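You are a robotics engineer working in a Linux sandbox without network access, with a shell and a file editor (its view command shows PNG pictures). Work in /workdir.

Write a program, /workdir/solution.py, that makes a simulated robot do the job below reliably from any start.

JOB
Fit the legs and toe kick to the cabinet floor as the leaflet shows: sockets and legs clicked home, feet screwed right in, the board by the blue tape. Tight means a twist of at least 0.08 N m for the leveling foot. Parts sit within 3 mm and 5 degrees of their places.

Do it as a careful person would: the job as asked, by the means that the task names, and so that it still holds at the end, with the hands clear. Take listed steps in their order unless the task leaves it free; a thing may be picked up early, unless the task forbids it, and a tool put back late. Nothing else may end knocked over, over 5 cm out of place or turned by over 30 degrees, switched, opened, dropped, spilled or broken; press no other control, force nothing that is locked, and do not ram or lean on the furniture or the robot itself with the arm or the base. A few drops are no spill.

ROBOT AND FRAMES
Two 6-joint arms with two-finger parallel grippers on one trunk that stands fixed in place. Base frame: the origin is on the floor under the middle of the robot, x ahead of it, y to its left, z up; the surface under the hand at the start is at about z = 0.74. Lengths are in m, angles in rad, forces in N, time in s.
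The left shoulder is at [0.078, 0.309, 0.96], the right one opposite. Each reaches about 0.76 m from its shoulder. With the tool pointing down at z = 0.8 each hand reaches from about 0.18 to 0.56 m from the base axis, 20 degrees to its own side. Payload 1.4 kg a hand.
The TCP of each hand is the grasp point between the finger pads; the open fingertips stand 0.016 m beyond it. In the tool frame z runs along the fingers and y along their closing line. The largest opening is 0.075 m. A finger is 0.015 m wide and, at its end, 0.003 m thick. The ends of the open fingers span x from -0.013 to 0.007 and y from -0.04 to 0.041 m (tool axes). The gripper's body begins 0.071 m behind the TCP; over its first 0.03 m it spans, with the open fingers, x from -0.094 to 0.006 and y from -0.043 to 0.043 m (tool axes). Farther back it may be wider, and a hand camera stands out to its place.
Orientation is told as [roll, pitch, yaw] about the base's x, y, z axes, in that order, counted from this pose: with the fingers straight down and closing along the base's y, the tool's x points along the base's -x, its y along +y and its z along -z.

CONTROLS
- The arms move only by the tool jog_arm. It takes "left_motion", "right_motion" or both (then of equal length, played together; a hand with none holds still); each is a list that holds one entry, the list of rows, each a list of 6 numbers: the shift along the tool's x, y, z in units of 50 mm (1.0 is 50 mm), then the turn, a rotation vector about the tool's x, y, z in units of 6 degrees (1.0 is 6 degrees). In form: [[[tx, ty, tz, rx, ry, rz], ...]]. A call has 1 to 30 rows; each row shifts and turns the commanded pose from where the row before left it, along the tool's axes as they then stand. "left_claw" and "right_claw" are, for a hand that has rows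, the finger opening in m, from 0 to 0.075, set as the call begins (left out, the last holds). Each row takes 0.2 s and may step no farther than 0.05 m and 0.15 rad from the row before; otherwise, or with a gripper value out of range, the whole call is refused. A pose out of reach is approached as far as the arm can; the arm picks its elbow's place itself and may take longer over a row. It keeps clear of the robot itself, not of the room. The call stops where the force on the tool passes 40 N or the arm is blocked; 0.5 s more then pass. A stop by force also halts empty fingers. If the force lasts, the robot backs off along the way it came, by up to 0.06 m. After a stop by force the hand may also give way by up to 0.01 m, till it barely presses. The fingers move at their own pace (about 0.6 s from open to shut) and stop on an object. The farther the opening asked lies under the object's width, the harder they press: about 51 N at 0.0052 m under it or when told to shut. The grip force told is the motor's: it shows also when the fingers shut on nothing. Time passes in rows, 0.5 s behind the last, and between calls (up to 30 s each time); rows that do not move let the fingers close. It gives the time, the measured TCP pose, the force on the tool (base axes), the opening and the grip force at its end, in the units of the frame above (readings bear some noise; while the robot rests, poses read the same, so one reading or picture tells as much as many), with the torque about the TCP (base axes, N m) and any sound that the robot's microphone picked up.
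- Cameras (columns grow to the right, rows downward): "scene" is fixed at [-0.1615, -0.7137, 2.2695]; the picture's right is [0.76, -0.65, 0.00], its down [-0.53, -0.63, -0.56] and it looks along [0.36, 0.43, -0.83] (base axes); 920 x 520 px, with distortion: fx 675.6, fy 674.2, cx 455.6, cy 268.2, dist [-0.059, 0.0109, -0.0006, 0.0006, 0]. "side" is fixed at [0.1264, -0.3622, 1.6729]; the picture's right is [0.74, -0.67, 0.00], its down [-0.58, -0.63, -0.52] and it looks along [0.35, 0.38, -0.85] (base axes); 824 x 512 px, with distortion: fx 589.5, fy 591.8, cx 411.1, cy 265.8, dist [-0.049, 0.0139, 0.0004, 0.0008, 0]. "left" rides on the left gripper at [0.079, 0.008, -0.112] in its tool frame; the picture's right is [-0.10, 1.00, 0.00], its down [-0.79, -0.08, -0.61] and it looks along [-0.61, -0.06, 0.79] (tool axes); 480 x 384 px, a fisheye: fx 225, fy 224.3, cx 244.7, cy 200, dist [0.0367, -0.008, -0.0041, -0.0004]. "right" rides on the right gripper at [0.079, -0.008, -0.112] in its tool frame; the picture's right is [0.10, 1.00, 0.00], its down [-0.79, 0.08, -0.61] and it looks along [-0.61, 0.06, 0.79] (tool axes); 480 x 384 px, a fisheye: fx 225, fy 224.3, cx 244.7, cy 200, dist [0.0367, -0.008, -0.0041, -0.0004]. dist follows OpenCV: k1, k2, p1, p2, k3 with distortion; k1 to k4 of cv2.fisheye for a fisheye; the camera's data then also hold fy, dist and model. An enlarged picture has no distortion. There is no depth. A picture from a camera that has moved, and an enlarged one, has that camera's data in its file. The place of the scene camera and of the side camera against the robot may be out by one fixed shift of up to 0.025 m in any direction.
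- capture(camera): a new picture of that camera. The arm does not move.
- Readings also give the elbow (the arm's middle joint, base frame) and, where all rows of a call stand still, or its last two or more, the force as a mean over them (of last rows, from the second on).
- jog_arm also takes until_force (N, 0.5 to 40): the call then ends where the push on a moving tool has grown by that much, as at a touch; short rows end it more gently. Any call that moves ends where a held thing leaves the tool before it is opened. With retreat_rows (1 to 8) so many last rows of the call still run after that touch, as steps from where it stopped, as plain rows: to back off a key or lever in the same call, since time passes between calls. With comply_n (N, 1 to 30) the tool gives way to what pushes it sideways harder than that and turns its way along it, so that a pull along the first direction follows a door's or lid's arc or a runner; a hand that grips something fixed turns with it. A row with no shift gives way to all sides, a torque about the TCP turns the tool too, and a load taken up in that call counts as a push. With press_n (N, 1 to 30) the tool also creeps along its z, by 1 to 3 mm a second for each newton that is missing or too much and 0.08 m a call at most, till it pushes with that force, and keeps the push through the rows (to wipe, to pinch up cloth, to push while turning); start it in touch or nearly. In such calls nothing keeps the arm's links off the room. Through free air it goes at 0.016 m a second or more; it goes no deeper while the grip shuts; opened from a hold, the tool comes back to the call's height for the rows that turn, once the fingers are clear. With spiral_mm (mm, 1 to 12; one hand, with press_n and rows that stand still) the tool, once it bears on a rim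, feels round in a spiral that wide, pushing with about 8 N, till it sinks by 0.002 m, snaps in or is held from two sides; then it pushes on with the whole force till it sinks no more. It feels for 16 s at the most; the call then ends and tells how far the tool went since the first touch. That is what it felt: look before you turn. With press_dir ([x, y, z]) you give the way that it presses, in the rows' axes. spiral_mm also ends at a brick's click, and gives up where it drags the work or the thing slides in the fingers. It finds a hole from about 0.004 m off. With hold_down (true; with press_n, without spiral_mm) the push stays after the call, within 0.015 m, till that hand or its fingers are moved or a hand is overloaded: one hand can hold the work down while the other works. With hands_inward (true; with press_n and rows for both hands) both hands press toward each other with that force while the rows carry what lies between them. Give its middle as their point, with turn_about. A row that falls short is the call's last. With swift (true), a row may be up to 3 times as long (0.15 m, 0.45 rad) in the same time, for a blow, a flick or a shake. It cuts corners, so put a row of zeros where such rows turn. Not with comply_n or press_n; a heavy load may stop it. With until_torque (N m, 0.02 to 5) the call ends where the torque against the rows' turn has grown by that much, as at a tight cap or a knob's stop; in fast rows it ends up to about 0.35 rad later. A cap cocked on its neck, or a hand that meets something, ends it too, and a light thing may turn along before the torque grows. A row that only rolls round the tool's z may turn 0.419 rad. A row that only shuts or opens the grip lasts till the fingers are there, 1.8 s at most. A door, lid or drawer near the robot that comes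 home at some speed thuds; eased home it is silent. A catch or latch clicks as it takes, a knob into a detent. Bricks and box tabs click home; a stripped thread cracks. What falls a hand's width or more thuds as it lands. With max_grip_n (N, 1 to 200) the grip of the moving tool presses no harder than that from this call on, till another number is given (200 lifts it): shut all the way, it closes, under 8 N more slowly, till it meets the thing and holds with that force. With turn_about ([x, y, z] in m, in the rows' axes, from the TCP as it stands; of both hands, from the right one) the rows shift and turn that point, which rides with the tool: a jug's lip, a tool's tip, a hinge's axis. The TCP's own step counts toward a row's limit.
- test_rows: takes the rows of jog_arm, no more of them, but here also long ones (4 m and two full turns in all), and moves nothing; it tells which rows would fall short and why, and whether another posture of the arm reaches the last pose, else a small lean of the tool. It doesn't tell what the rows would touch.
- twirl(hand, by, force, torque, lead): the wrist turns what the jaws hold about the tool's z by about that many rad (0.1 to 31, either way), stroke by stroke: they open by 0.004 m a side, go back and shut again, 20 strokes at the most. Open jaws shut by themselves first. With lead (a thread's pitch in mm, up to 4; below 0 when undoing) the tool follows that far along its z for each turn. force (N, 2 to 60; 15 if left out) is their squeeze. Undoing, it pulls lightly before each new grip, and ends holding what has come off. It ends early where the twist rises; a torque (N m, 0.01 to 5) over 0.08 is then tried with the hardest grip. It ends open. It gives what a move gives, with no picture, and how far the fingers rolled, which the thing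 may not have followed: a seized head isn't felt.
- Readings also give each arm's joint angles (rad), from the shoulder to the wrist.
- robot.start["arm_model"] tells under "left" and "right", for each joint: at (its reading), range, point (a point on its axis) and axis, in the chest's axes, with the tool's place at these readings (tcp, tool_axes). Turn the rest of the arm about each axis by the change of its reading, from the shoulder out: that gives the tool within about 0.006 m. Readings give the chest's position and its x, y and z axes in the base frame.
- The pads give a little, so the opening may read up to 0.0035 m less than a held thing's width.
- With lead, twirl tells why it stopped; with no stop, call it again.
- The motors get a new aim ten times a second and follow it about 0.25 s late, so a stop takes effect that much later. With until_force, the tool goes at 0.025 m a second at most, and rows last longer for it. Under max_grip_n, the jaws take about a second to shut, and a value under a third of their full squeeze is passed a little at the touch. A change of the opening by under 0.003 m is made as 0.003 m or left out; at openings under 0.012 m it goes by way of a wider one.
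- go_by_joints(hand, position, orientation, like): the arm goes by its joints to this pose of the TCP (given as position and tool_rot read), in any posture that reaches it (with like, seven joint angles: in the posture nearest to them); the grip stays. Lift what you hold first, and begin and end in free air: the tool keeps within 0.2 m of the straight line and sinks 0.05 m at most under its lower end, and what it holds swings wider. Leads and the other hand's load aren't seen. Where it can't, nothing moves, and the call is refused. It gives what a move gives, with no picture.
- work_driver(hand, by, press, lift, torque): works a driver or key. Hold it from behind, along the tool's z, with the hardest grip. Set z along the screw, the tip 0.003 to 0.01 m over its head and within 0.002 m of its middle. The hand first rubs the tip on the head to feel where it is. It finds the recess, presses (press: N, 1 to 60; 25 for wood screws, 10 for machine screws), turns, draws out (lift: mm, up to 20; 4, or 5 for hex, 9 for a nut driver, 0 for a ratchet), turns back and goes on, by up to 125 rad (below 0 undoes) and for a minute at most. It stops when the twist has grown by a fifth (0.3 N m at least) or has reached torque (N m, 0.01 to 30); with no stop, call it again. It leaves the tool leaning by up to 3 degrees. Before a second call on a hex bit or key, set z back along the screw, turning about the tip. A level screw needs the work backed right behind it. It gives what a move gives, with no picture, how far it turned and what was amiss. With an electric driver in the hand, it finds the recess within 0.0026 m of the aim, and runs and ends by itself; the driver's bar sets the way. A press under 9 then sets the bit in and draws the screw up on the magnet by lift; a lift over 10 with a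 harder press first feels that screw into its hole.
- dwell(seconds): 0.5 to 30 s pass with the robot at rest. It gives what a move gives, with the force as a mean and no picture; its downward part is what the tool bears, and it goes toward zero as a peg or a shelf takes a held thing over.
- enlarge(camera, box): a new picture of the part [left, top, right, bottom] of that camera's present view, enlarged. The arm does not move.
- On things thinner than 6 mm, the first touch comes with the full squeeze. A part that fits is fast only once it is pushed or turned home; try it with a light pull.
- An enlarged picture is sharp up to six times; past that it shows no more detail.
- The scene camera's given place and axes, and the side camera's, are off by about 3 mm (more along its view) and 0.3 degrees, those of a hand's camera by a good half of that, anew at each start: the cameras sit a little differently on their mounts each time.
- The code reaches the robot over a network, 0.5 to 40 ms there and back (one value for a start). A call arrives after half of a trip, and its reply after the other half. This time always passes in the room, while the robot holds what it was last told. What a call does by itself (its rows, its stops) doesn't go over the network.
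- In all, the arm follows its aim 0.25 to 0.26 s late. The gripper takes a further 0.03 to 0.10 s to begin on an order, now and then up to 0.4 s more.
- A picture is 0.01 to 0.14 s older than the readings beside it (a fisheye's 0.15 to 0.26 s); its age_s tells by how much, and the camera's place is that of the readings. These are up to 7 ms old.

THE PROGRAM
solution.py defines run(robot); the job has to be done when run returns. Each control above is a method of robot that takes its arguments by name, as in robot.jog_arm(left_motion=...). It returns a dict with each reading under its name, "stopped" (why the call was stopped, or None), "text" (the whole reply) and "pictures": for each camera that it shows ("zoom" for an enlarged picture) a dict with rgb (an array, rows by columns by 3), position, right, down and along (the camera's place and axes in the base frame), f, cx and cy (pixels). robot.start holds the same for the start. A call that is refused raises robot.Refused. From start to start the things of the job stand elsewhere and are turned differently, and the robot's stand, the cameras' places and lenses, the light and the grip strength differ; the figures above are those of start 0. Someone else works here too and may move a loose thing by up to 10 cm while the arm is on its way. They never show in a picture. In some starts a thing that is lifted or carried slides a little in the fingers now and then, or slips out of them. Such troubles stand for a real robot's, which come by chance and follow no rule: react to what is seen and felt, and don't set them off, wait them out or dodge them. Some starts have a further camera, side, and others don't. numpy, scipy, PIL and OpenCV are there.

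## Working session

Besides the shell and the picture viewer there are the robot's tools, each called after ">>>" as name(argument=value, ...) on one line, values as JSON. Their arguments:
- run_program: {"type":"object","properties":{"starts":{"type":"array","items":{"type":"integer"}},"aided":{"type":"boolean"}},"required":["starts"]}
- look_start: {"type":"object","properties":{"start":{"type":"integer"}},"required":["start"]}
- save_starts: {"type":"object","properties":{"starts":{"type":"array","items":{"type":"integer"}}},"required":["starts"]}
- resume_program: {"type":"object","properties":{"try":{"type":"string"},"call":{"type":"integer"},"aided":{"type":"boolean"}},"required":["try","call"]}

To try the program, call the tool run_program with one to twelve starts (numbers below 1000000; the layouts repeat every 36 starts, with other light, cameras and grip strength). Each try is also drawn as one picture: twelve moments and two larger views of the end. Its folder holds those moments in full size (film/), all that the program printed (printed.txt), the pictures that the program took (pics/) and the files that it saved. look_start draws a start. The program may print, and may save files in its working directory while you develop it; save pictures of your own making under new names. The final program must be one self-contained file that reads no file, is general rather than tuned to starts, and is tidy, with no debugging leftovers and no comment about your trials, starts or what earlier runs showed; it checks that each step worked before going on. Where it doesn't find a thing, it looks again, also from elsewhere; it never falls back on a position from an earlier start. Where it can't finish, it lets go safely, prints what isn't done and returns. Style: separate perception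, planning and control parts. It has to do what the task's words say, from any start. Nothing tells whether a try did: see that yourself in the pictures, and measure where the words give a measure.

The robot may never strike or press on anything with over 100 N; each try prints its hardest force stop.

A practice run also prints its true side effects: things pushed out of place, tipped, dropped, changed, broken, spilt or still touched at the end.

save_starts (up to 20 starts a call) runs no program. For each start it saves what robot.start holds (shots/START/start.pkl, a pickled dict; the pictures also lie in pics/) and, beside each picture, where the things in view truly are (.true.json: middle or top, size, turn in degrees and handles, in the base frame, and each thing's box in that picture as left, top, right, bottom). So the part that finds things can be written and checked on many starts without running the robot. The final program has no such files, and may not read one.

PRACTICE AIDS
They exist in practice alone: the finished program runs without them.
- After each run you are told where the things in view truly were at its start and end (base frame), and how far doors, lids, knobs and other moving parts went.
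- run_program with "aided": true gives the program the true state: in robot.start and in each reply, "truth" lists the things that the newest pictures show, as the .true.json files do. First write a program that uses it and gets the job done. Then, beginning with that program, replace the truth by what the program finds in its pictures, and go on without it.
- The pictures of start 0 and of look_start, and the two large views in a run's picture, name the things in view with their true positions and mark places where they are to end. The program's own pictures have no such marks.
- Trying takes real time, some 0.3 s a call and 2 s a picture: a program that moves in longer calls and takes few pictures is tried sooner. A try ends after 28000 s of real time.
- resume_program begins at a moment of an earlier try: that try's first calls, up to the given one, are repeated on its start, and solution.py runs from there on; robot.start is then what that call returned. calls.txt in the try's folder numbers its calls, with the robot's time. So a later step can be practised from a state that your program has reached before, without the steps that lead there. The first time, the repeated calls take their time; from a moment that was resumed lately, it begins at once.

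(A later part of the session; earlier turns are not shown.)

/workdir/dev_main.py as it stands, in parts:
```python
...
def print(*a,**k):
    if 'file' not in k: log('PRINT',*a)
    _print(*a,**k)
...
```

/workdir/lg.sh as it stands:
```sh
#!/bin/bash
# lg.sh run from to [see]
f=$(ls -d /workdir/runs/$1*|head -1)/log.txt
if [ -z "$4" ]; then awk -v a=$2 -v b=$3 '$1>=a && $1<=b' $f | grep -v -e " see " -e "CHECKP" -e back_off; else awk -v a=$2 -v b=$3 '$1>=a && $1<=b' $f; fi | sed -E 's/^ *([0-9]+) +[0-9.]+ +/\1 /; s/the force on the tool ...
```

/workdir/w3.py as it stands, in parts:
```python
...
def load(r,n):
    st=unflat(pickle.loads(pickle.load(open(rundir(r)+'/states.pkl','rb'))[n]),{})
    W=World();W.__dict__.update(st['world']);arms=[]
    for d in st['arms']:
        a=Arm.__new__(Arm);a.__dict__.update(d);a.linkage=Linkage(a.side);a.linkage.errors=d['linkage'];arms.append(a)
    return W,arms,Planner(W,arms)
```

```bash
cd /workdir; cat src/d_act.py
```

```text
# ======================================================================================
# Control
# ======================================================================================


def jog(ways, **options):
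    """Send the motors' aim of one arm, or of both at once, through poses. Returns why it stopped early, if it did."""
    for arm, poses in ways.items():
        steps = inverse(np.array([arm.aim, *poses[:-1]])) @ np.array(poses)
        rows = np.c_[place_of(steps) / (50 * MM), rotation_vector(steps) / (6 * DEG)]
        options[f"{arm.side}_motion"] = [rows.round(6).tolist()]
    reply = next(iter(ways)).call("jog_arm", **options)
    for arm, poses in ways.items():
        arm.note(reply)
        arm.aim = arm.read_pose if reply["stopped"] else poses[-1]
    return reply["stopped"]


class Arm:
    """Moves one arm and reads its senses. aim is the pose that its motors were last told."""

    def __init__(self, robot, side):
        self.robot, self.side, self.linkage = robot, side, Linkage(side)
        self.load, self.clicks, self.pops, self.stalls = None, 0, 0, 0
        self.note(robot.start)
        self.aim, self.lag, self.bend = self.read_pose, np.zeros(6), np.zeros(6)
        picture = robot.capture(camera=side)["pictures"][side]
        self.mount = inverse(self.read_pose) @ picture_pose(picture)
        self.lens = View(picture, self.linkage, self.mount, self.width)

    def call(self, control, **arguments):
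        try:
            return getattr(self.robot, control)(**arguments)
        except self.robot.Refused as refusal:
            raise Setback(f"the robot refused a call ({refusal})") from refusal

    def note(self, reply):
        def reading(name):
            return reply.get(f"{self.side}_{name}")

        self.read_pose = shift(*reading("position"))
        self.read_pose[:3, :3] = Rotation.from_euler("xyz", reading("tool_rot")).as_matrix() @ FINGERS_DOWN[:3, :3]
        self.force, self.torque = np.array(reading("mean force") or reading("force")), np.array(reading("wrist_torque"))
        self.width, self.joints = reading("width"), self.linkage.backward(self.read_pose)
        snaps, pops = (str(reply.get("heard")).count(sound) for sound in ("snap", "pop"))
        self.clicks, self.pops = self.clicks + snaps - pops, self.pops + pops

    @property
    def pose(self):
        return self.linkage.true_pose(self.joints - self.bend)

    def play(self, poses, claw=None, rest=2, **options):
        """Send the motors' aim through these poses, a row each. Returns why it stopped early, if it did."""
        corners = [self.aim, *map(self.linkage.within_reach, poses)]
        poses = [pose for start, end in zip(corners, corners[1:]) for pose in between(start, end, 45 * MM, 0.145)] or [self.aim]
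        poses += poses[-1:] * rest
        if claw is not None:
            options[f"{self.side}_claw"] = float(np.clip(claw, 0, WIDEST))
        for first in range(0, len(poses), 30):
            if stopped := jog({self: poses[first:first + 30]}, **options):
                return stopped
        return None

    def glide(self, aim, step=12 * MM, **options):
        """Take the motors' aim straight to a new one."""
        return self.play(between(self.aim, aim, step, 5 * step), **options)

    def reading_at(self, pose):
        return self.linkage.forward(self.linkage.read_joints(pose))

    def steer(self, pose, step=12 * MM, dip=0.0, **options):
        """Move by as much as the tool is off the pose, whatever lies between the motors' aim and their reading.

        With a dip the tool comes down from at least that far above, so that the joints' friction has the same sense each time.
        """
        aim = moved(self.aim, twist_between(self.read_pose, self.reading_at(pose)))
        if not dip:
            return self.glide(aim, step, **options)
        above = shift(0, 0, max(dip, self.aim[2, 3] - aim[2, 3] - 3 * MM)) @ aim
        return self.play(between(self.aim, above, step, 5 * step) + between(above, aim, step, 5 * step), **options)

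    def tare(self):
        """Take note of the motors' lag while the tool touches nothing. A great one means that the robot has given up the aim."""
        if np.linalg.norm(place_of(self.aim) - place_of(self.read_pose)) > 10 * MM:
            self.aim = self.read_pose
        self.lag = twist_between(self.read_pose, self.aim)

    def aim_for(self, pose, push, point, lag):
        """The aim with which the hand is at a pose while it pushes with a point of its tool frame.

        It leads by as much as the joints give; the push is cut down where the wrist has no room for that.
        """
        linkage = self.linkage
        joints = linkage.read_joints(pose)
        torques = linkage.torques(joints, push, point)
        torques *= np.clip((linkage.room(joints, torques) / (linkage.MOTOR_GIVE * np.abs(torques) + 1e-9))[3:].min(), 0, 1)
        self.bend = linkage.LINK_GIVE * torques
        return moved(linkage.forward(joints + linkage.MOTOR_GIVE * torques + self.bend), lag)

    def bear(self, poses, pushes, point, lags, **options):
        """Lead the hand through poses while it pushes with a point of its tool frame."""
        aims = [self.aim_for(pose, push, point, lag) for pose, push, lag in zip(poses, pushes, lags)]
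        return self.play(between(self.aim, aims[0], (3 + np.linalg.norm(pushes[0]) / 5) * MM, 4 * DEG) + aims[1:], **options)

    def relax(self):
        """Take the push off whatever the hand bears on."""
        for _ in range(2):
            aim, self.bend = moved(self.linkage.forward(self.joints - self.bend), self.lag), np.zeros(6)
            self.glide(aim, step=8 * MM, rest=0)

    def grip(self, force=200):
        self.play([], claw=0.0, rest=4, max_grip_n=force)

    def holds(self, width):
        return -4.5 * MM < self.width - width < 3 * MM

    def body(self):
        """The arm as things that may stand in the other camera's way."""
        links = link_balls(self.linkage, self.joints)[0]
        return [Thing(HAND, self.pose)] + [Thing(LINK, shift(*centre)) for centre in links]

    def travel(self, way, gaps, claw=None):
        """Follow a row of joint angles, slowly where the gaps are small. Returns whether the tool got to its end."""
        self.tare()
        poses = self.linkage.forward(way)
        twists = twist_between(poses[:-1], poses[1:])
        lengths = np.maximum(np.linalg.norm(twists[:, :3], axis=1), 0.25 * np.linalg.norm(twists[:, 3:], axis=1))
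        rows = np.r_[0, np.cumsum(lengths / np.clip(0.8 * np.minimum(gaps[:-1], gaps[1:]), 8 * MM, 30 * MM))]
        marks = np.linspace(0, rows[-1], 2 + int(rows[-1]))[1:]
        poses = self.linkage.forward(np.stack([np.interp(marks, rows, angles) for angles in way.T], -1))
        stopped = self.play(poses, claw)
        self.stalls = 0 if np.linalg.norm(place_of(poses[-1]) - place_of(self.read_pose)) < 15 * MM else self.stalls + 1
        if stopped:
            raise Setback(f"the {self.side} arm did not get through ({stopped})")
        return not self.stalls

    def unwind(self, joints):
        """Go by the joints to a posture, for an arm that no longer follows its rows."""
        pose, self.stalls = self.linkage.forward(joints), 0
        angles = Rotation.from_matrix((pose @ inverse(FINGERS_DOWN))[:3, :3]).as_euler("xyz")
        self.note(self.call("go_by_joints", hand=self.side, position=place_of(pose).tolist(), orientation=angles.tolist(),
                            like=np.insert(joints, 2, 0).tolist()))
        self.aim = self.read_pose

    def view(self, point=None, radius=0.0):
        """The whole picture of the hand's camera, or an enlarged one round a point."""
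        if point is None:
            return View(self.call("capture", camera=self.side)["pictures"][self.side], self.linkage, self.mount, self.width)
        local = apply(inverse(self.linkage.camera_pose(self.joints, self.mount)), point)
        half = np.clip(radius * self.lens.focal[0] / np.linalg.norm(local), 30, 150)
        middle = np.clip(self.lens.pixels_of(local), half, self.lens.size - half)
        box = [int(round(side)) for side in (*(middle - half), *(middle + half))]
        return View(self.call("enlarge", camera=self.side, box=box)["pictures"]["zoom"], self.linkage, self.mount, self.width)


class Plunge:
    """A hand's straight way down from where it is. It pushes with a point that is given in its tool frame."""

    def __init__(self, arm, point, down=-UP):
        arm.tare()
        self.arm, self.point, self.down, self.start = arm, point, down, arm.pose

    @property
    def depth(self):
        return (apply(self.arm.pose, self.point) - apply(self.start, self.point)) @ self.down

    def go(self, depth, force=0.0, asides=np.zeros((1, 3)), **options):
        """Go to a depth and push on from there; shifts to the side come with the push that it takes to slide."""
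        poses = shift(*(depth * self.down + asides).T) @ self.start
        return self.arm.bear(poses, force * (self.down + asides / (6 * MM)), self.point, [self.arm.lag] * len(poses), **options)

    def press(self, force, done=lambda: False):
        """Raise the push step by step, to that force or until it is done."""
        for push in np.minimum(np.arange(5, force + 10, 5), force):
            if done() or self.go(self.depth, push):
                return

    def wiggle(self, force, radius):
        """Circle under a push, so that a part that bears on a rim or is wedged finds its way in."""
        share = np.linspace(0, 1, 22)[:, None]
        asides = radius * np.sin(np.pi * share) ** 0.7 * np.c_[np.cos(5 * np.pi * share), np.sin(5 * np.pi * share), 0 * share]
        self.go(self.depth, force, asides)
        self.go(self.depth, force)


class Nudge:
    """A hand's small and exact moves with a load, which allow for the sag and the friction of each joint."""

    TRIALS = np.array([0.5, 0.6, 0.8, 1.6, 1.6, 1.6]) * DEG * np.array(list(itertools.product((-1, 1), repeat=6)))

    def __init__(self, arm):
        """Learn both from a move of all joints to and fro in free air, in the senses that swing the load least."""
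        linkage, corners = arm.linkage, apply(arm.load.seat, arm.load.thing.shape.corners)
        middle, lags = linkage.backward(arm.aim), []
        swings = apply(linkage.forward(middle + self.TRIALS), corners) - apply(arm.aim, corners)
        trial = self.TRIALS[np.linalg.norm(swings, axis=2).max(1).argmin()]
        for sense in (1, -1, 0):
            arm.glide(linkage.forward(middle + sense * trial), step=3 * MM, rest=3)
            lags.append(linkage.backward(arm.aim) - arm.joints)
        self.arm, self.sag, self.friction = arm, (lags[0] + lags[1]) / 2, np.abs(lags[0] - lags[1]) / 2

    def to(self, goal, push=np.zeros(3)):
        """Bring the load to a pose, where it is to push so with its origin."""
        arm, linkage = self.arm, self.arm.linkage
        joints = linkage.read_joints(goal @ inverse(arm.load.seat))
        torques = linkage.torques(joints, push, place_of(arm.load.seat))
        arm.bend = linkage.LINK_GIVE * torques
        senses = np.clip((joints + arm.bend - arm.joints) / (0.03 * DEG), -1, 1)
        arm.glide(linkage.forward(joints + self.sag + self.friction * senses + linkage.MOTOR_GIVE * torques + arm.bend), step=3 * MM)

    def rest(self, push=np.zeros(3)):
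        """Leave the hand where it is with just that push, and with no strain that its joints' friction would not hold."""
        arm, linkage = self.arm, self.arm.linkage
        torques, arm.bend = linkage.torques(arm.joints, push, place_of(arm.load.seat)), np.zeros(6)
        arm.glide(linkage.forward(arm.joints + self.sag + linkage.MOTOR_GIVE * torques), step=3 * MM)


class Clamp:
    """Both hands, holding the board by its ends between their shut fingertips. Each presses in its own direction."""

    def __init__(self, inwards):
        for arm in inwards:
            arm.tare()
        self.inwards, self.starts, self.state = inwards, {arm: arm.pose for arm in inwards}, np.zeros(6)

    @property
    def closure(self):
        """By how much the fingertips have come nearer to each other."""
        return sum((apply(arm.pose, FINGERTIP) - apply(self.starts[arm], FINGERTIP)) @ inward for arm, inward in self.inwards.items())

    def go(self, offset, closing, squeeze, lift=0.0):
        """Shift both hands by an offset from their start, each closer to the other by so much, and with these forces."""
        state = np.r_[offset, closing, squeeze, lift]
        count = int(np.clip(np.abs((state - self.state) / [5 * MM, 5 * MM, 2 * MM, 3 * MM, 2, 1]).max(), 4, 28))
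        states, self.state = [*np.linspace(self.state, state, count + 1)[1:], state, state], state

        def aim(arm, inward, state):
            pose = shift(*state[:3] + state[3] * inward) @ self.starts[arm]
            return arm.linkage.within_reach(arm.aim_for(pose, state[4] * inward + state[5] * UP, FINGERTIP, arm.lag))

        if jog({arm: [aim(arm, inward, state) for state in states] for arm, inward in self.inwards.items()}):
            raise Setback("the hands were stopped while they held the board")


class Crank:
    """A hand's clockwise swing round the axis of a foot's home, which is true to its camera's view at a few angles."""

    def __init__(self, arm, home, grasp, sweep, height):
        arm.tare()
        self.arm, self.home, self.grasp, self.sweep = arm, home, grasp, sweep
        self.point = apply(inverse(grasp), FOOT_GRIP * UP)
        self.angle, self.height, self.push, self.twists = 0.0, height, 0.0, [0.05]
        self.marks = np.linspace(0, sweep, 2 + int(sweep / (45 * DEG)))
        self.lags = np.tile(arm.lag, (len(self.marks), 1))

    def tool(self, home, angle, height):
        return home @ shift(0, 0, height) @ turn("z", -angle) @ self.grasp

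    def swing(self, angle, height=None, **options):
        """Swing to an angle, and to the grasp on a foot that stands that high over its home."""
        count, height = 2 + int(abs(angle - self.angle) / (8 * DEG)), self.height if height is None else height
        angles, heights = np.linspace((self.angle, self.height), (angle, height), count).T
        lags = np.stack([np.interp(angles, self.marks, column) for column in self.lags.T], -1)
        self.angle, self.height = angle, height
        if self.arm.bear(self.tool(self.home, angles, heights), [-self.push * UP] * count, self.point, lags, **options):
            raise Setback("the hand was stopped while it turned a foot")

    def miss(self, home):
        """The twist by which the hand is off its place round a home that its camera shows there."""
        return twist_between(self.arm.read_pose, self.arm.reading_at(self.tool(home, self.angle, self.height)))

    def rehearse(self, see_home):
        """Swing with open fingers, and learn at each mark how the aim must differ from the plan."""
        for gain, index in itertools.product((1.0, 0.5), np.roll(range(len(self.marks)), -1)):
            self.swing(self.marks[index])
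            self.lags[slice(index, None) if index and gain == 1 else index] += gain * self.miss(see_home())

    def stroke(self, steps, push):
        """Grip the foot, turn it by each of the steps under a push, let go and swing back. Notes the twist after each step."""
        first = self.angle
        self.arm.grip(12 + 1.5 * push)
        if not self.arm.holds(FOOT_WIDTH):
            raise Setback("the fingers missed the foot")
        self.push = push
        for step in steps:
            self.swing(self.angle + step, max(self.height - step * THREAD_PITCH / (2 * np.pi), 0), rest=0)
            self.twists.append(self.arm.torque[2])
        self.push = 0.0
        self.swing(self.angle - Linkage.MOTOR_GIVE[5] * max(self.twists[-1] - 0.08, 0), rest=0)
        self.swing(self.angle, claw=opening_for(FOOT_WIDTH), rest=2)
        self.swing(first)

    @property
    def added_twist(self):
        """By how much the twist has lately stood over that of the free run."""
        return np.mean(self.twists[-2:]) - np.percentile(self.twists, 30)
```

```bash
cd /workdir; grep -n "def " src/c_plan.py; awk '/def board_move/,0' src/c_plan.py; grep -n "RACK\|BOARD" src/a_base.py
```

```text
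12:def grasp_pose(height, pitch, depth, spin=0.0):
25:    def __init__(self, shape, bands, pitches):
56:def squared(thing):
64:def spun_like(pose, model):
91:def opening_for(width, tight=False):
98:def link_balls(linkage, joints):
106:    def __init__(self, world, arms):
110:    def clearance(self, arm, joints, opening, without=(), load=None, limit=40 * MM, alone=False):
149:    def pose_costs(self, arm, tools, opening, rise, without=(), reserve=1.0):
167:    def roomy_costs(self, arm, tools, width, rise, without=(), reserve=1.0):
175:    def press_costs(arm, tools, home):
181:    def grasp_costs(self, arm, thing, pose, rise, tight=False):
194:    def stages(self, thing, lying=False):
209:    def next_move(self, things, home, shuffle=0.0):
217:        def table(thing, pose, rise, tight=False):
246:    def spin_for(self, arm, goal, rise, pressed=False):
257:    def resting_place(self, arm):
268:    def stroke(self, foot):
283:    def rake(self, things):
311:    def panel_pull(self):
334:    def board_move(self, board):
358:    def board_lean(self, arm):
367:    def board_shift(self, board):
373:    def end_touch(self, arm, board):
385:    def ring_touch(self, arm, hole):
398:    def ring_touches(self):
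407:    def above(arm, tool, rise):
413:    def route(self, arm, goal, opening):
417:        def lifted(joints, rise, pull):
426:        def weigh(vias):
452:    def viewpoint(self, arm, point, distance, bearing=0.0, slant=25 * DEG, roll=0.0, hiders=(), alone=True):
    def board_move(self, board):
        """The board's move, and the skewed grasp with which it is first taken; None if it is out of reach.

        Far out, the fingers can't stand parallel to the board: it is pinched askew, between the tip of one finger
        and the pad of the other, and swings into line.
        """
        best, balls, home = (np.inf,), hand_balls(BOARD_OPENING), self.world.home(BOARD, None)
        skews, leans = np.arange(-39, 40, 3) * DEG, np.arange(-8, 8.1, 1) * DEG
        depths = np.interp(np.abs(skews), [0, 20 * DEG], [30 * MM, 23 * MM])  # of the lower fingertip under the board's top
        pivots = shift(0, 0, 88 * MM - depths / 2)
        inward = shift(0, 0, (depths * np.cos(skews) - 12 * MM * np.abs(np.sin(skews))) / 2 - FINGERTIP[2])
        for arm, along, spin, pitch in itertools.product(self.arms, np.arange(-120, 121, 30) * MM, (0, np.pi), np.arange(-20, 61, 10) * DEG):
            hand = shift(along, 0, 0) @ grasp_pose(0, pitch, 0, spin)
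            grasps, pinches = pivots @ hand @ inward, pivots @ turn("x", skews) @ hand @ inward
            takes = self.pose_costs(arm, board.pose @ pinches, BOARD_OPENING, 30 * MM, [board]) + (skews / (14 * DEG)) ** 2
            takes[(BOARD.distance(apply(pinches, balls[:, :3])) - balls[:, 3]).min(1) < 4 * MM] = np.inf
            if np.isfinite(takes.min()):
                grasp, goals = grasps[takes.argmin()], home @ turn("x", leans)
                puts = self.pose_costs(arm, goals @ grasp, LEAVING_OPENING, DEPTH[BOARD] + 8 * MM, [board]) + (leans / (2 * DEG)) ** 2
                cost = puts.min() + takes.min() + (along / (35 * MM)) ** 2 + self.random.random() / 2
                if cost < best[0]:
                    best = cost, Move(cost, arm, board, grasp, 12 * MM, goals[puts.argmin()], True), pinches[takes.argmin()]
        return best[1:] or None

    def board_lean(self, arm):
        """The least lean against its home with which the arm can put in the board that it holds."""
        leans = turn("x", np.arange(-8, 8.1, 0.5) * DEG)
        tools = self.world.home(BOARD, None) @ leans @ inverse(arm.load.seat)
        costs = self.pose_costs(arm, tools, LEAVING_OPENING, DEPTH[BOARD] + 8 * MM, reserve=0.5) + (leans[:, 2, 1] / (1.5 * DEG)) ** 2
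        if np.isinf(costs.min()):
            raise Setback("the board sits awry in the hand")
        return leans[costs.argmin()]

    def board_shift(self, board):
        """The shift that brings a board from its stand to the free strip of table along the panel."""
        panel = self.world.panel.pose
        gap = PANEL.distance(apply(inverse(panel) @ board.pose, BOARD.corners)).min()
        return max(gap - 12 * MM, 26 * MM) * board.pose[:3, 1] * -np.sign(board.pose[:3, 1] @ panel[:3, 1])

    def end_touch(self, arm, board):
        """The pose, in the board's frame, in which the arm's shut fingertips touch its end, and the direction in which they press."""
        side, near = np.sign([board.pose[1, 0] * arm.linkage.base[1], apply(inverse(board.pose), arm.linkage.base)[1]])
        lean, toe, spin = np.array(list(itertools.product(range(0, 61, 5), range(26, 45, 4), (-90, 90)))).T * DEG
        tools = (shift(side * 208 * MM, 0, 68 * MM) @ turn("x", -near * lean) @ turn("y", side * toe) @ turn("z", spin)
                 @ FINGERS_DOWN @ shift(*-FINGERTIP))
        costs = (toe / (25 * DEG)) ** 2 + sum(self.pose_costs(arm, pose @ shift(side * 6 * MM, 0, 0) @ tools, 0.0, 35 * MM)
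                                              for pose in (board.pose, shift(*self.board_shift(board)) @ board.pose))
        if np.isinf(costs.min()):
            raise Setback(f"the {arm.side} hand can't reach its end of the board")
        return tools[costs.argmin()], np.array([-side, 0, 0])

    def ring_touch(self, arm, hole):
        """The pose, in the frame of a clip's home, in which the arm's shut fingertips touch the back of its ring; None if there is none."""
        home = self.world.home(CLIP, hole)
        choices = np.array(list(itertools.product((0, -15, 15), range(-45, 46, 15), range(20, 71, 10), range(-120, 121, 30))))
        side, heading, pitch, roll = choices.T * DEG
        tools = turn("z", np.pi / 2 + heading) @ turn("y", -pitch) @ FINGERS_DOWN @ turn("z", roll)
        corners = apply(tools, SHUT_TIPS)
        weights = np.exp(corners[..., 1:2] / MM)
        tips = (weights * corners).sum(1) / weights.sum(1)
        tools = turn("z", side) @ shift(*(np.array([0, -25.5, 13]) * MM - tips).T) @ tools
        costs = self.pose_costs(arm, home @ shift(0, -5 * MM, -5 * MM) @ tools, 0.0, 15 * MM) + (side / (15 * DEG)) ** 2 + 0.3 * heading ** 2
        return tools[costs.argmin()] if np.isfinite(costs.min()) else None

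    def ring_touches(self):
        """Rounds in which both clips' rings are touched: in one by a hand each if that can be, else one after the other."""
        touches = {(arm, hole): touch for arm in self.arms for hole in CLIP_HOLES if (touch := self.ring_touch(arm, hole)) is not None}
        pairs = list(zip(self.arms, CLIP_HOLES))
        if all(pair in touches for pair in pairs):
            return [{pair: touches[pair] for pair in pairs}]
        return [{pair: touches[pair]} for hole in CLIP_HOLES for pair in [pair for pair in touches if pair[1] == hole][:1]]

    @staticmethod
    def above(arm, tool, rise):
        """The tool's pose, raised by as much of the rise as the arm can."""
        poses = shift(0, 0, np.linspace(0, rise, 12)) @ tool
        slack = arm.linkage.slack(arm.linkage.read_joints(poses))
        return poses[np.flatnonzero(slack >= min(SLACK / 2, slack[0]))[-1]]

    def route(self, arm, goal, opening):
        """Joint angles along a free way from where the arm is to the goal's joint angles, with the gaps on it."""
        linkage, start = arm.linkage, arm.joints

        def lifted(joints, rise, pull):
            pose = linkage.forward(joints)
            inward = unit((linkage.base - place_of(pose)) * [1, 1, 0])
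            for extra in np.arange(0, 0.13, 0.02):
                result = linkage.backward(shift(*(rise * UP + (pull + extra) * inward)) @ pose)
                if linkage.slack(result) > min(SLACK, linkage.slack(joints)):
                    return result
            return joints

        def weigh(vias):
            corners = np.array([start, *vias, goal])
            way = np.vstack([np.linspace(a, b, 2 + int(np.abs(b - a).max() / 0.06 + 60 * np.linalg.norm(
                place_of(linkage.forward(a)) - place_of(linkage.forward(b)))), endpoint=False) for a, b in zip(corners, corners[1:])] + [goal])
            gaps = self.clearance(arm, way, opening, load=arm.load)
            steps = np.linalg.norm(twist_between(linkage.forward(way[:-1]), linkage.forward(way[1:])) * [1, 1, 1, 0.12, 0.12, 0.12], axis=1)
            drops = np.maximum(place_of(linkage.forward(way[1:]) @ arm.load.seat)[:, 2] - TABLE_Z - 50 * MM, 0) if arm.load else 0.0
            tight = min(gaps[0] - 1.5 * MM, gaps[-1] - 1.5 * MM, 5 * MM) - gaps.min()
            return steps @ (1 + ((40 * MM - gaps[1:]) / (9 * MM)) ** 2 + drops / (12 * MM)) + (tight > 0) * (20 + 1000 * tight), way, gaps

        ways = [weigh([])]
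        if ways[0][2].min() < 35 * MM:
            lifts = [(0.02, 0), (0.045, 0), (0.08, 0), (0.13, 0), (0.08, 0.06), (0.16, 0.1)]
            ends = [[lifted(joints, *lift) for lift in lifts] for joints in (start, goal)]
            ways += [weigh([a, b]) for a, b in zip(*ends)] + [weigh([a]) for a in ends[0][:4] + ends[1][:4]]
            for _ in range(60):
                if min(way[0] for way in ways) < 20:
                    break
                a, b = (end[self.random.integers(len(lifts))] for end in ends)
                middle = np.clip((a + b) / 2 + self.random.normal(0, 0.35, 6), linkage.low(a) + SLACK, Linkage.HIGH - SLACK)
                ways.append(weigh([a, middle, b]))
        cost, way, gaps = min(ways, key=lambda way: way[0])
        if cost > 35:
            raise Setback(f"the {arm.side} arm has no free way")
        return way, gaps

    def viewpoint(self, arm, point, distance, bearing=0.0, slant=25 * DEG, roll=0.0, hiders=(), alone=True):
        """Joint angles from which the hand's camera shows the point clear of the fingers and of the hiders.

        The sight should run outward from the shoulder, turned by the bearing and slanted from the vertical.
        """
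        outward = np.arctan2(*(point - arm.linkage.base)[1::-1])
        wishes = np.array([bearing, slant, roll, distance])
        offsets = np.array(list(itertools.product(np.arange(-60, 61, 15) * DEG, np.arange(-24, 49, 8) * DEG,
                                                  np.arange(-40, 41, 20) * DEG, distance * np.array([-0.3, -0.15, 0, 0.15, 0.3, 0.5]))))
        bearings, slants, rolls, distances = (wishes + offsets).T
        cameras = (shift(*point) @ turn("z", outward + bearings) @ turn("y", -slants) @ FINGERS_DOWN @ turn("z", np.pi / 2 + rolls)
                   @ shift(0, 0, -distances) @ turn("x", -22 * DEG))
        joints = arm.linkage.read_joints(cameras @ inverse(arm.mount))
        costs = ((offsets / [45 * DEG, 20 * DEG, 40 * DEG, 0.25 * distance]) ** 2).sum(1)
        costs += 25 * np.maximum(Linkage.BEND + 0.75 - joints[:, 2], 0) ** 2
        for thing in [*hiders, self.world.fixtures[0]]:
            local = inverse(thing.pose)
            costs += 10 * (thing.shape.entry(apply(local, point), (place_of(cameras) - point) @ thing.pose[:3, :3], -10 * MM) < 1)
        able = np.flatnonzero(arm.linkage.slack(joints) > 1.5 * SLACK)
        able = able[np.argsort(costs[able])[:150]]
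        if len(able):
            gaps = self.clearance(arm, joints[able], WIDEST, load=arm.load, alone=alone)
            if gaps.max() > 25 * MM:
                best = able[np.argmax(gaps > 25 * MM)]
                return costs[best], joints[best]
        return np.inf, None
242:BOARD = Shape("board", [Solid((-205, 205), (-6, 6), (0, 88))], (1, -2.6, 0), spacing=6)
245:RACK = Shape("rack", [Solid((-19, 19), (-175, 175), (0, 15))], spacing=99)
249:HOME_HEIGHT = {SOCKET: -13 * MM, CLIP: 5 * MM, LEG: 5 * MM, FOOT: 61 * MM, BOARD: 9 * MM}
250:DEPTH = {SOCKET: 13 * MM, CLIP: 25 * MM, LEG: 25 * MM, FOOT: 24 * MM, BOARD: 27 * MM}
251:PLACES = {SOCKET: list(HOLES), CLIP: CLIP_HOLES, LEG: list(HOLES), FOOT: list(HOLES), BOARD: [None]}  # in the leaflet's order
254:TIPS = {BOARD: np.array([(-0.155, 0, 0), (0.155, 0, 0)])}  # the points that go in first, where that is not the origin
255:RACK_SPAN = 536 * MM  # between the two strips in which sockets and feet are laid out
```

```bash
cd /workdir; awk '/def take_board/,/def insert_board/' src_bak11/f_fit.py; cat dev_x.py | head -70; ls runs | tail -40 | tr '\n' ' '
```

```text
    def take_board(self, move, pinch, force, say=lambda *a: None):
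        """Lift the board out of its stand, let it swing into line with the fingers, and only then grip it hard.

        Fingers that pinch it askew would wedge it in the stand, so the hand pushes its top back until it stands free.
        """
        arm, start = move.arm, self.pinch_board(move, pinch, force)
        skew = rotation_vector(pinch @ inverse(move.grasp))[0]
        outward, point = move.thing.pose[:3, 1] * np.sign(skew), apply(inverse(pinch), 76 * MM * UP)
        relief, way = 0.2 * force * min(abs(skew) / (12 * DEG), 1), []
        say('pinched', start, point, relief)
        for rise in np.r_[0, 0, 2:31:3] * MM:
            lean = np.interp(rise, [10 * MM, 22 * MM, 30 * MM], [0, 0.45, 0.8]) * abs(skew)
            way.append(self.planner.above(arm, shift(*-76 * MM * lean * outward) @ start, rise))
            arm.bear(way[-1:], [relief * outward + (BOARD_WEIGHT + 0.3 * relief) * (rise > 0) * UP], point, [arm.lag])
            say('rise %.0f' % (rise / MM), start, point, relief)
            self.check_pinch(arm)
            if rise > 20 * MM and arm.width < move.width + 1.5 * MM:
                break
            relief = np.clip(relief + WRIST_STIFFNESS * (apply(way[-1], point) - apply(arm.pose, point)) @ outward, 0, force / 2)
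        for rise in np.array([36, 50, 70, 90]) * MM:
            if rise < 40 * MM or arm.width > move.width + 1 * MM:
                way.append(self.planner.above(arm, shift(*-(76 * MM * abs(skew) + 0.3 * (rise - 36 * MM)) * outward) @ start, rise))
                arm.bear(way[-1:], [BOARD_WEIGHT * UP], point, [arm.lag])
                say('rise %.0f' % (rise / MM), start, point, 0)
        arm.grip()
        say('hard', start, point, 0)
        if arm.width > move.width + 3 * MM:
            any(arm.steer(pose, step=3 * MM, until_force=6) for pose in way[::-2])
            self.let_go(arm, BOARD_OPENING)
            raise Setback("the board did not come out of its stand")
        self.check_hold(arm)
        if abs(move.grasp[0, 3]) > 20 * MM:  # off its middle, the board may have tipped in the fingers
            self.scout.gauge_held_board(arm, self.scout.watch_board(arm), SHIFTED_BOARD)

    def insert_board(self, arm):
RESUME=[('039_start28',251,439.1),('039_start10',235,370.1),('039_start15',228,337.6),('039_start5',238,377.3)]
FLEX=False
def tb():
    G['spy'].capture(camera='scene');T=G['spy'].truth;T=T['things'] if isinstance(T,dict) else T
    return [('%.0f %.0f %.0f t%d y%d %s'%(*np.array(t['centre'])/MM,t['tilt'],t['yaw'],(np.array(t['foot_top_z'])/MM-740).round().astype(int))) for t in T if t['name']=='toe kick board']
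def STEP(job):
    G['verbose']=0;F,S,W=job.fitter,job.scout,job.world
    board=S.find_board()
    def say(tag,c):
        print(tag,*[mm(c.miss(a)@W.panel.pose[:3,:3])+str((a.force@W.panel.pose[:3,:3]).round().astype(int)) for a in job.arms],*tb())
        if tag in('squeeze','up','in'): [a.view(apply(a.pose,FINGERTIP),.05) for a in job.arms]
        assert abs(c.miss(job.arms[0])@c.inwards[job.arms[0]])<.025
    F.unstand(board,16,say)
    for a in job.arms: a.steer(job.planner.above(a,a.pose,40*MM),step=8*MM)
    move,pinch=job.planner.board_move(S.find_board(True),W.home(BOARD,None));arm=move.arm
    print(brief(move),'skew %.0f along %.0f'%(rotation_vector(pinch@inverse(move.grasp))[0]/DEG,move.grasp[0,3]/MM),tb())
    print(F.take_board(move,pinch),arm.width,tb())
    old=arm.load.seat.copy();S.gauge_held_board(arm,S.watch_board(arm,face=True),SHIFTED_BOARD);print('seat',tw(old@shift(0,0,.076),arm.load.seat@shift(0,0,.076)))
039_start23 039_start27 039_start28 039_start5 039_start6 040_start1 041_start11 042_start11 043_start11 044_start36 044_start37 044_start38 044_start39 044_start40 044_start41 044_start42 044_start46 044_start47 044_start51 044_start54 044_start64 045_start11 046_start28 047_start10 048_start10 049_start10 050_start10 051_start10 052_start100 052_start72 052_start77 052_start79 052_start80 052_start82 052_start84 052_start87 052_start89 052_start90 052_start91 052_start93 
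```

```bash
cd /workdir; python - <<'E'
import json
t=json.load(open('shots/0/pics/000_scene.true.json')) if __import__('os').path.exists('shots/0/pics/000_scene.true.json') else None
import glob
print(glob.glob('shots/0/*'),glob.glob('shots/0/pics/*'))
T=t['things'] if isinstance(t,dict) else t
for x in T:
    if x['name'] not in('leg socket','cabinet leg','leveling foot'): print(x)
E
sed -n 225,262p src/a_base.py; ls runs/052_start90/pics | tail -50 | tr '\n' ' '
```

```text
['shots/0/start.pkl', 'shots/0/pics'] ['shots/0/pics/000_scene.png', 'shots/0/pics/000_left.json', 'shots/0/pics/000_left.png', 'shots/0/pics/000_side.true.json', 'shots/0/pics/000_scene.json', 'shots/0/pics/000_scene.true.json', 'shots/0/pics/000_right.true.json', 'shots/0/pics/000_right.png', 'shots/0/pics/000_left.true.json', 'shots/0/pics/000_side.json', 'shots/0/pics/000_right.json', 'shots/0/pics/000_side.png']
{'name': 'cabinet floor', 'centre': [0.462, 0.115, 0.749], 'size': [0.41, 0.27, 0.018], 'yaw': -92.0, 'tilt': 0, 'foot_top_z': [0.74, 0.758], 'box': [350, 199, 522, 352]}
{'name': 'toe kick clip', 'centre': [0.339, -0.234, 0.755], 'size': [0.051, 0.074, 0.03], 'yaw': -5.0, 'tilt': 0, 'foot_top_z': [0.74, 0.77], 'box': [473, 371, 499, 402]}
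{'name': 'toe kick clip', 'centre': [0.486, -0.354, 0.755], 'size': [0.051, 0.074, 0.03], 'yaw': -69.0, 'tilt': 0, 'foot_top_z': [0.74, 0.77], 'box': [550, 368, 575, 401]}
{'name': 'toe kick board', 'centre': [0.667, 0.138, 0.784], 'size': [0.41, 0.012, 0.088], 'yaw': -90.0, 'tilt': 0, 'foot_top_z': [0.74, 0.828], 'box': [437, 166, 540, 274]}
HOLES = {"left tape-side": (-155, 78), "right tape-side": (155, 78), "left plain": (-155, -78), "right plain": (155, -78)}
CLIP_HOLES = [name for name, (_, y) in HOLES.items() if y > 0]
DARK = [(-0.4, -0.4, -0.4), (-1.2, -0.3, 0.7)]

PANEL = Shape("cabinet floor", [Solid((-205, 205), (-135, 135), (-18, 0))], [(0.6, 0, 1.4), (-2, 0, 2)], flat=True, marks=[
    *[rectangle((-205, 205), (-135, 135), 5, z) for z in (0, -18)], reverse(rectangle((-100, 100), (75, 99), 5)),
    *[reverse(circle(7.4, 0, 14, hole)) for hole in HOLES.values()]])
SOCKET = Shape("socket", [cylinder(21, 18, 42.8), cylinder(27, 13.8, 18), cylinder(7, 0.7, 13.8)], DARK,
               [circle(16.4, 42.4, 30)], rests=[(32, 0), (103, 0), (180, 0)])
LEG = Shape("leg", [cylinder(16, 0.8, 79.2)], DARK, [circle(11.3, 79.2, 24)], rests=[(90, 0)])  # its upper end is the open one
LEG_FLIPPED = shift(0, 0, 80 * MM) @ turn("x", np.pi)
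FOOT = Shape("foot", [cylinder(25.3, 25, 37.8), cylinder(10.9, 0.8, 25)], [(-3, 0, 3), (-3, -1.5, 3)],
             [circle(15.7, 38, 30)], rests=[(60, 0), (180, 0)])
CLIP = Shape("clip", [cylinder(25.5, 0, 18)] + [Solid((-12, 12), y, (0, top)) for y, top in [
    ((27.2, 48.5), 4), ((27.2, 31.2), 24), ((44.5, 48.5), 24), ((27.2, 28), 30.2), ((47.7, 48.5), 30.2)]],
    (4, -4, 0), [circle(21.5, 18, 40)], rests=[(90, -17), (90, -163), (167, 90), (90, -90)])
CLIP_RING, CLIP_CHANNEL = Shape("ring", CLIP.solids[:1], CLIP.tints), Shape("channel", CLIP.solids[1:], CLIP.tints)
BOARD = Shape("board", [Solid((-205, 205), (-6, 6), (0, 88))], (1, -2.6, 0), spacing=6)
LEAFLET = Shape("leaflet", [Solid((-215, 215), (-25, 305), (-110, 6))], (0.6, 0, 1.4), [rectangle((-210, 210), (0, 297), 6)], 6, flat=True)
LEAFLET_LEAN = shift(0, 0, 18 * MM) @ turn("x", 61 * DEG)
RACK = Shape("rack", [Solid((-19, 19), (-175, 175), (0, 15))], spacing=99)
ROBOT_BEAM = Shape("robot", [Solid((-100, 155), (-420, 420), (770, 865)), Solid((-100, 40), (-60, 60), (770, 1600))], spacing=999)

# Height of each part's origin over the panel when it is home, and how deep it goes into what takes it.
HOME_HEIGHT = {SOCKET: -13 * MM, CLIP: 5 * MM, LEG: 5 * MM, FOOT: 61 * MM, BOARD: 9 * MM}
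DEPTH = {SOCKET: 13 * MM, CLIP: 25 * MM, LEG: 25 * MM, FOOT: 24 * MM, BOARD: 27 * MM}
PLACES = {SOCKET: list(HOLES), CLIP: CLIP_HOLES, LEG: list(HOLES), FOOT: list(HOLES), BOARD: [None]}  # in the leaflet's order
CLICKING = (SOCKET, LEG)
RECEIVER = {CLIP: SOCKET, LEG: SOCKET, FOOT: LEG}
TIPS = {BOARD: np.array([(-0.155, 0, 0), (0.155, 0, 0)])}  # the points that go in first, where that is not the origin
RACK_SPAN = 536 * MM  # between the two strips in which sockets and feet are laid out
CHANNEL = 37.8 * MM  # from the middle of a clip's ring to the middle of its channel
CLIP_LEAD = 3 * DEG  # a clip is set this far anticlockwise of its home, since tightening the foot takes it along
THREAD_LENGTH, THREAD_PITCH = 9 * MM, 3 * MM
FOOT_WIDTH, FOOT_GRIP = 50.5 * MM, 31.5 * MM  # of the rim by which a foot is turned, and its height on the foot


@dataclass(eq=False)
405_right.json 405_right.png 407_right.json 407_right.png 421_left.json 421_left.png 424_left.json 424_left.png 426_right.json 426_right.png 427_zoom.json 427_zoom.png 428_left.json 428_left.png 431_left.json 431_left.png 433_left.json 433_left.png 435_left.json 435_left.png 437_left.json 437_left.png 439_left.json 439_left.png 441_left.json 441_left.png 451_left.json 451_left.png 453_left.json 453_left.png 455_left.json 455_left.png 457_right.json 457_right.png 458_zoom.json 458_zoom.png 459_left.json 459_left.png 463_left.json 463_left.png 465_left.json 465_left.png 467_left.json 467_left.png 469_left.json 469_left.png 471_left.json 471_left.png 485_left.json 485_left.png 
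```

View /workdir/start0/pics/000_side.png

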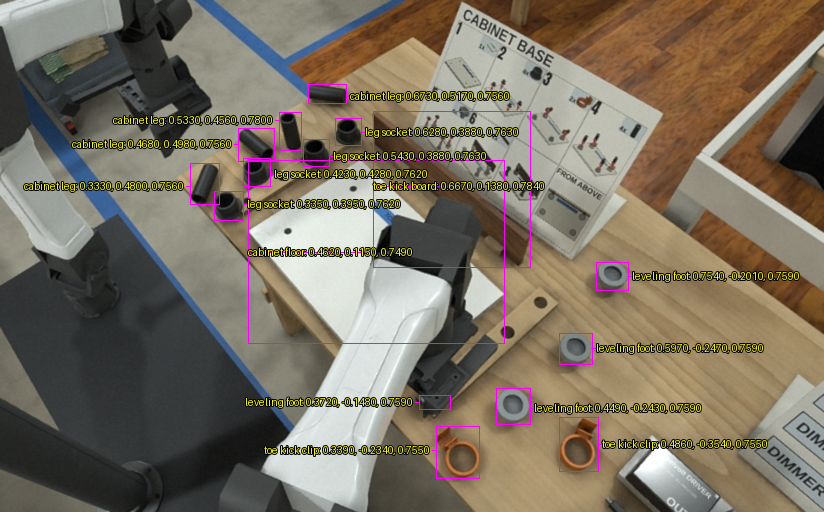

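```bash
cd /workdir; cat mont.py; ls runs/052_start90/pics | grep png | awk -F_ '$1>=255 && $1<=400' | tr '\n' ' '; python mont.py 052_start90 3 None 384 $(ls runs/052_start90/pics | grep png | awk -F_ '$1>=355 && $1<=390 {print $1}' | head -12 | tail -6)
```

```text
import sys,glob
from PIL import Image,ImageDraw
run,cols,crop=sys.argv[1],int(sys.argv[2]),eval(sys.argv[3]);H=int(sys.argv[4]);ims=[]
for n in sys.argv[5:]:
    f=glob.glob(f'/workdir/runs/{run}*/pics/{int(n):03d}_*.png')[0];im=Image.open(f).convert('RGB')
    if crop and im.size==(480,384): im=im.crop(crop)
    im=im.resize((im.width*H//im.height,H),Image.LANCZOS);ImageDraw.Draw(im).text((4,4),n,fill='red');ims.append(im)
w=max(i.width for i in ims);o=Image.new('RGB',(w*cols,H*-(-len(ims)//cols)))
for i,im in enumerate(ims): o.paste(im,(i%cols*w,i//cols*H))
o.save('/workdir/v/a.png')
255_right.png 256_zoom.png 259_right.png 260_zoom.png 284_right.png 285_zoom.png 290_left.png 292_left.png 294_left.png 296_left.png 298_left.png 304_left.png 306_left.png 308_left.png 311_right.png 313_right.png 316_right.png 332_left.png 334_left.png 336_right.png 337_zoom.png 338_left.png 341_left.png 344_left.png 349_left.png 351_left.png 353_left.png 356_right.png 359_right.png 361_right.png 377_left.png 379_left.png 381_right.png 382_zoom.png 383_left.png 386_left.png 388_left.png 390_left.png 396_left.png 398_left.png 400_left.png 
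```

View /workdir/v/a.png

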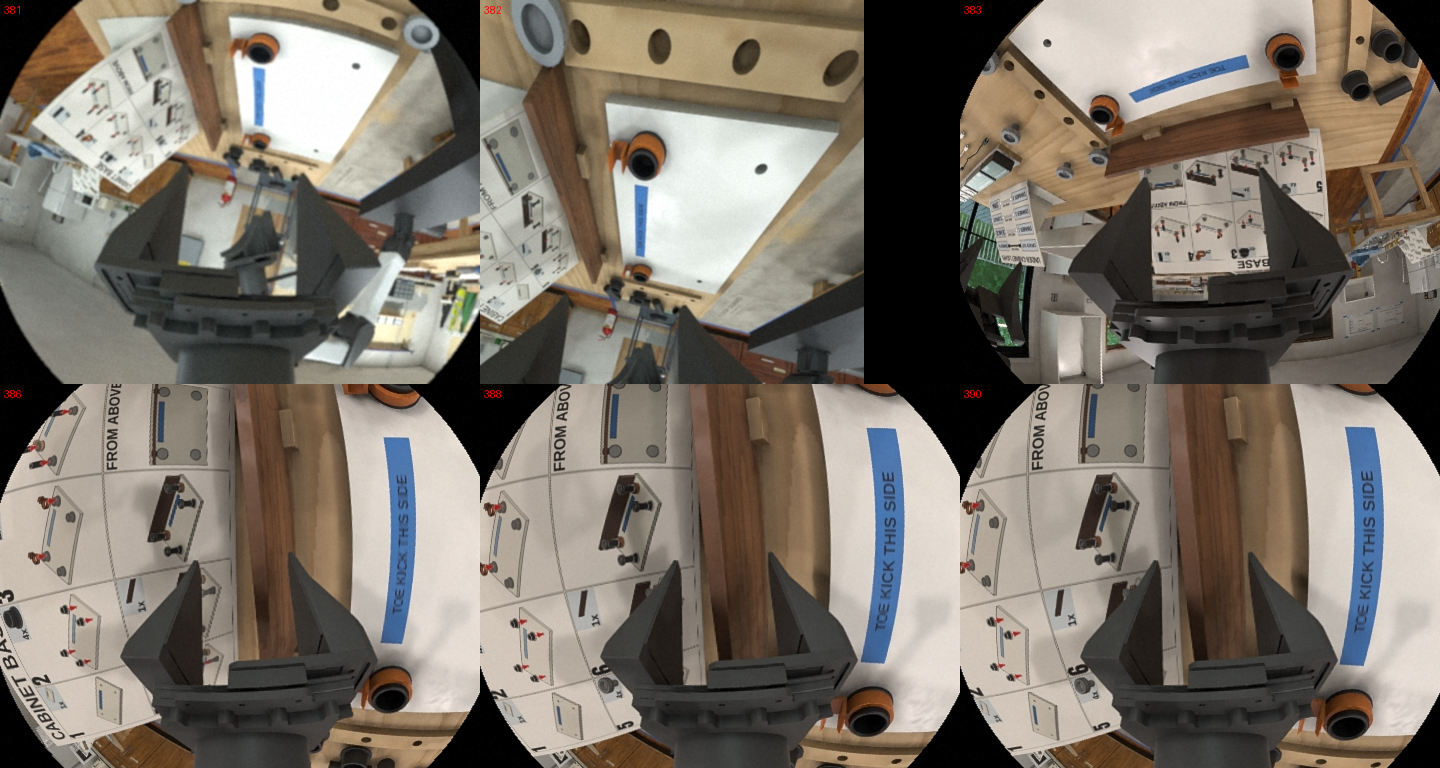

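```bash
cd /workdir; for s in 77 84 ; do echo == $s; n=$(grep -n "CHECKPOINT board" runs/052_start$s/log.txt | head -1 | awk '{print $2}'); ./lg.sh 052_start$s $n 9999 | grep -v " go > " | head -70; done
```

```text
== 77
270 height_of_fitted > h 0.3 T:c(1 11 20 t1 y0) s(1 -1 9 t1 y-50)
270 find_board
274 find_board > [-0.8 217.5 -18.1][0.1 0.0 0.2] T:board[0.0 217.0 26.0] t0 y0
274 take_board left board@[669.1 117.2 783.9]/0 c6.2 lean20 al20 final
278 close_in > [0.8 -0.2 0.5][-0.0 0.4 0.2]
279 grip > w 17.0
281 draw_board board@[669.9 119.8 786.5]/1 16.0000
304 find_board
309 post_watcher > [393.1 3.9 325.0]
311 find_board > [-0.2 153.7 -31.2][3.4 -0.0 0.0] T:board[-1.0 153.0 26.0] t0 y0
311 take_board left board@[602.8 117.0 771.8]/4 c2.5 lean21 al20 final
324 close_in > [0.1 0.6 1.2][-0.1 -0.2 0.1]
325 grip > w 11.8
326 grip > w 11.7
327 insert_board left
330 post_watcher > [116.0 -320.5 337.8]
333 gauge_held_board > [-1.9 16.1 50.0][15.5 1.7 -0.5] F[5. -0. -2.] T:board[0.0 115.0 107.0] t7 y-1
338 post_watcher > [394.3 2.4 327.8]
341 PRINT Setback: the board in the hand can't be made out.
345 check_panel
347 check_panel > [452.3 118.0 758.6]-90.2
347 insert_board left
351 post_watcher > [112.9 -319.0 338.0]
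354 gauge_held_board > [-1.2 12.0 49.4][12.2 1.5 -0.4] F[-5. 0. -3.] T:board[0.0 113.0 107.0] t4 y-1
359 post_watcher > [394.6 0.5 329.8]
362 PRINT Setback: the board in the hand can't be made out.
366 check_panel
368 check_panel > [452.4 118.0 758.6]-90.3
368 insert_board left
372 post_watcher > [116.3 -320.6 339.3]
375 gauge_held_board > [2.7 9.1 46.0][11.2 1.6 -0.3] F[4. -1. -2.] T:board[3.0 111.0 104.0] t3 y-1
380 post_watcher > [394.4 2.0 330.0]
383 gauge_held_board > [4.1 2.4 46.3][9.8 1.4 -0.4] F[-4. 0. -3.] T:board[4.0 112.0 107.0] t3 y-1
387 gauge_held_board > [-1.4 -4.2 30.8][4.1 0.4 -0.1] F[4. -1. -2.] T:board[-3.0 110.0 92.0] t3 y0
391 gauge_held_board > [0.1 -1.7 30.4][4.3 0.1 -0.1] F[3. -0. -2.] T:board[-2.0 112.0 92.0] t3 y0
393 !force 
404 gauge_held_board > [-27.6 3.6 -0.1][5.3 2.2 0.8] F[2. -0. -4.] T:board[-28.0 116.0 63.0] t2 y0
414 gauge_left_board > [-0.1 -1.2 -0.2][1.3 -0.0 0.0] T:board[-17.0 120.0 51.0] t7 y0
419 gauge_left_board > [-0.2 -1.0 -0.8][1.0 0.0 -0.0] T:board[-17.0 120.0 51.0] t7 y0
== 84
228 height_of_fitted > h 0.5 T:c(0 11 20 t0 y0) s(0 0 9 t0 y-46)
228 find_board
231 find_board > [-1.4 183.8 -18.1][0.2 0.0 -0.1] T:board[-2.0 183.0 26.0] t0 y0
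231 take_board left board@[618.2 170.3 783.9]/0 c2.3 lean10 al10 final
235 close_in > [-0.0 0.4 -1.7][0.2 0.3 0.1]
236 grip > w 13.0
237 grip > w 12.8
238 insert_board left
239 !force on the tool passed its limit at 40 | None 
239 PRINT Setback: the left arm did not get through (stopped in row 4 (left hand): the force on the tool passed its limit at 40 N (the readings are fr
244 check_panel
246 check_panel > [435.9 168.8 759.4]-89.7
246 insert_board left
250 post_watcher > [237.7 -299.1 268.9]
253 gauge_held_board > [-15.7 18.1 52.9][13.6 7.7 -0.2] F[5. -0. -2.] T:board[-9.0 118.0 110.0] t9 y1
258 post_watcher > [395.6 7.3 325.5]
261 PRINT Setback: the board in the hand can't be made out.
266 check_panel
268 check_panel > [435.6 169.1 760.0]-89.7
268 insert_board left
272 post_watcher > [118.0 -319.2 335.2]
275 gauge_held_board > [-8.9 8.4 59.2][8.9 1.7 -0.1] F[-4. 0. -3.] T:board[-8.0 112.0 117.0] t2 y0
280 post_watcher > [396.8 6.6 327.4]
283 PRINT Setback: the board in the hand can't be made out.
287 check_panel
289 check_panel > [435.4 169.6 760.3]-89.6
289 put_aside left
289 set_down left
295 let_go left 0.0320
299 find_board
303 post_watcher > [397.0 4.6 323.2]
305 find_board > [-1.5 -10.5 -1.9][0.0 -0.1 -0.4] T:board[0.0 -11.0 44.0] t0 y0
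305 take_board left board@[423.8 168.7 800.6]/0 c1.1 lean10 al10 final
310 close_in > [0.5 1.4 -0.1][0.2 0.2 0.0]
311 grip > w 12.0
312 grip > w 11.8
313 insert_board left
316 post_watcher > [118.2 -316.3 330.9]
319 gauge_held_board > [-3.7 17.4 48.1][13.3 1.3 0.5] F[5. -0. -3.] T:board[-3.0 117.0 106.0] t5 y1
324 post_watcher > [397.8 7.7 324.9]
327 PRINT Setback: the board in the hand can't be made out.
330 put_aside left
330 set_down left
336 let_go left 0.0320
```

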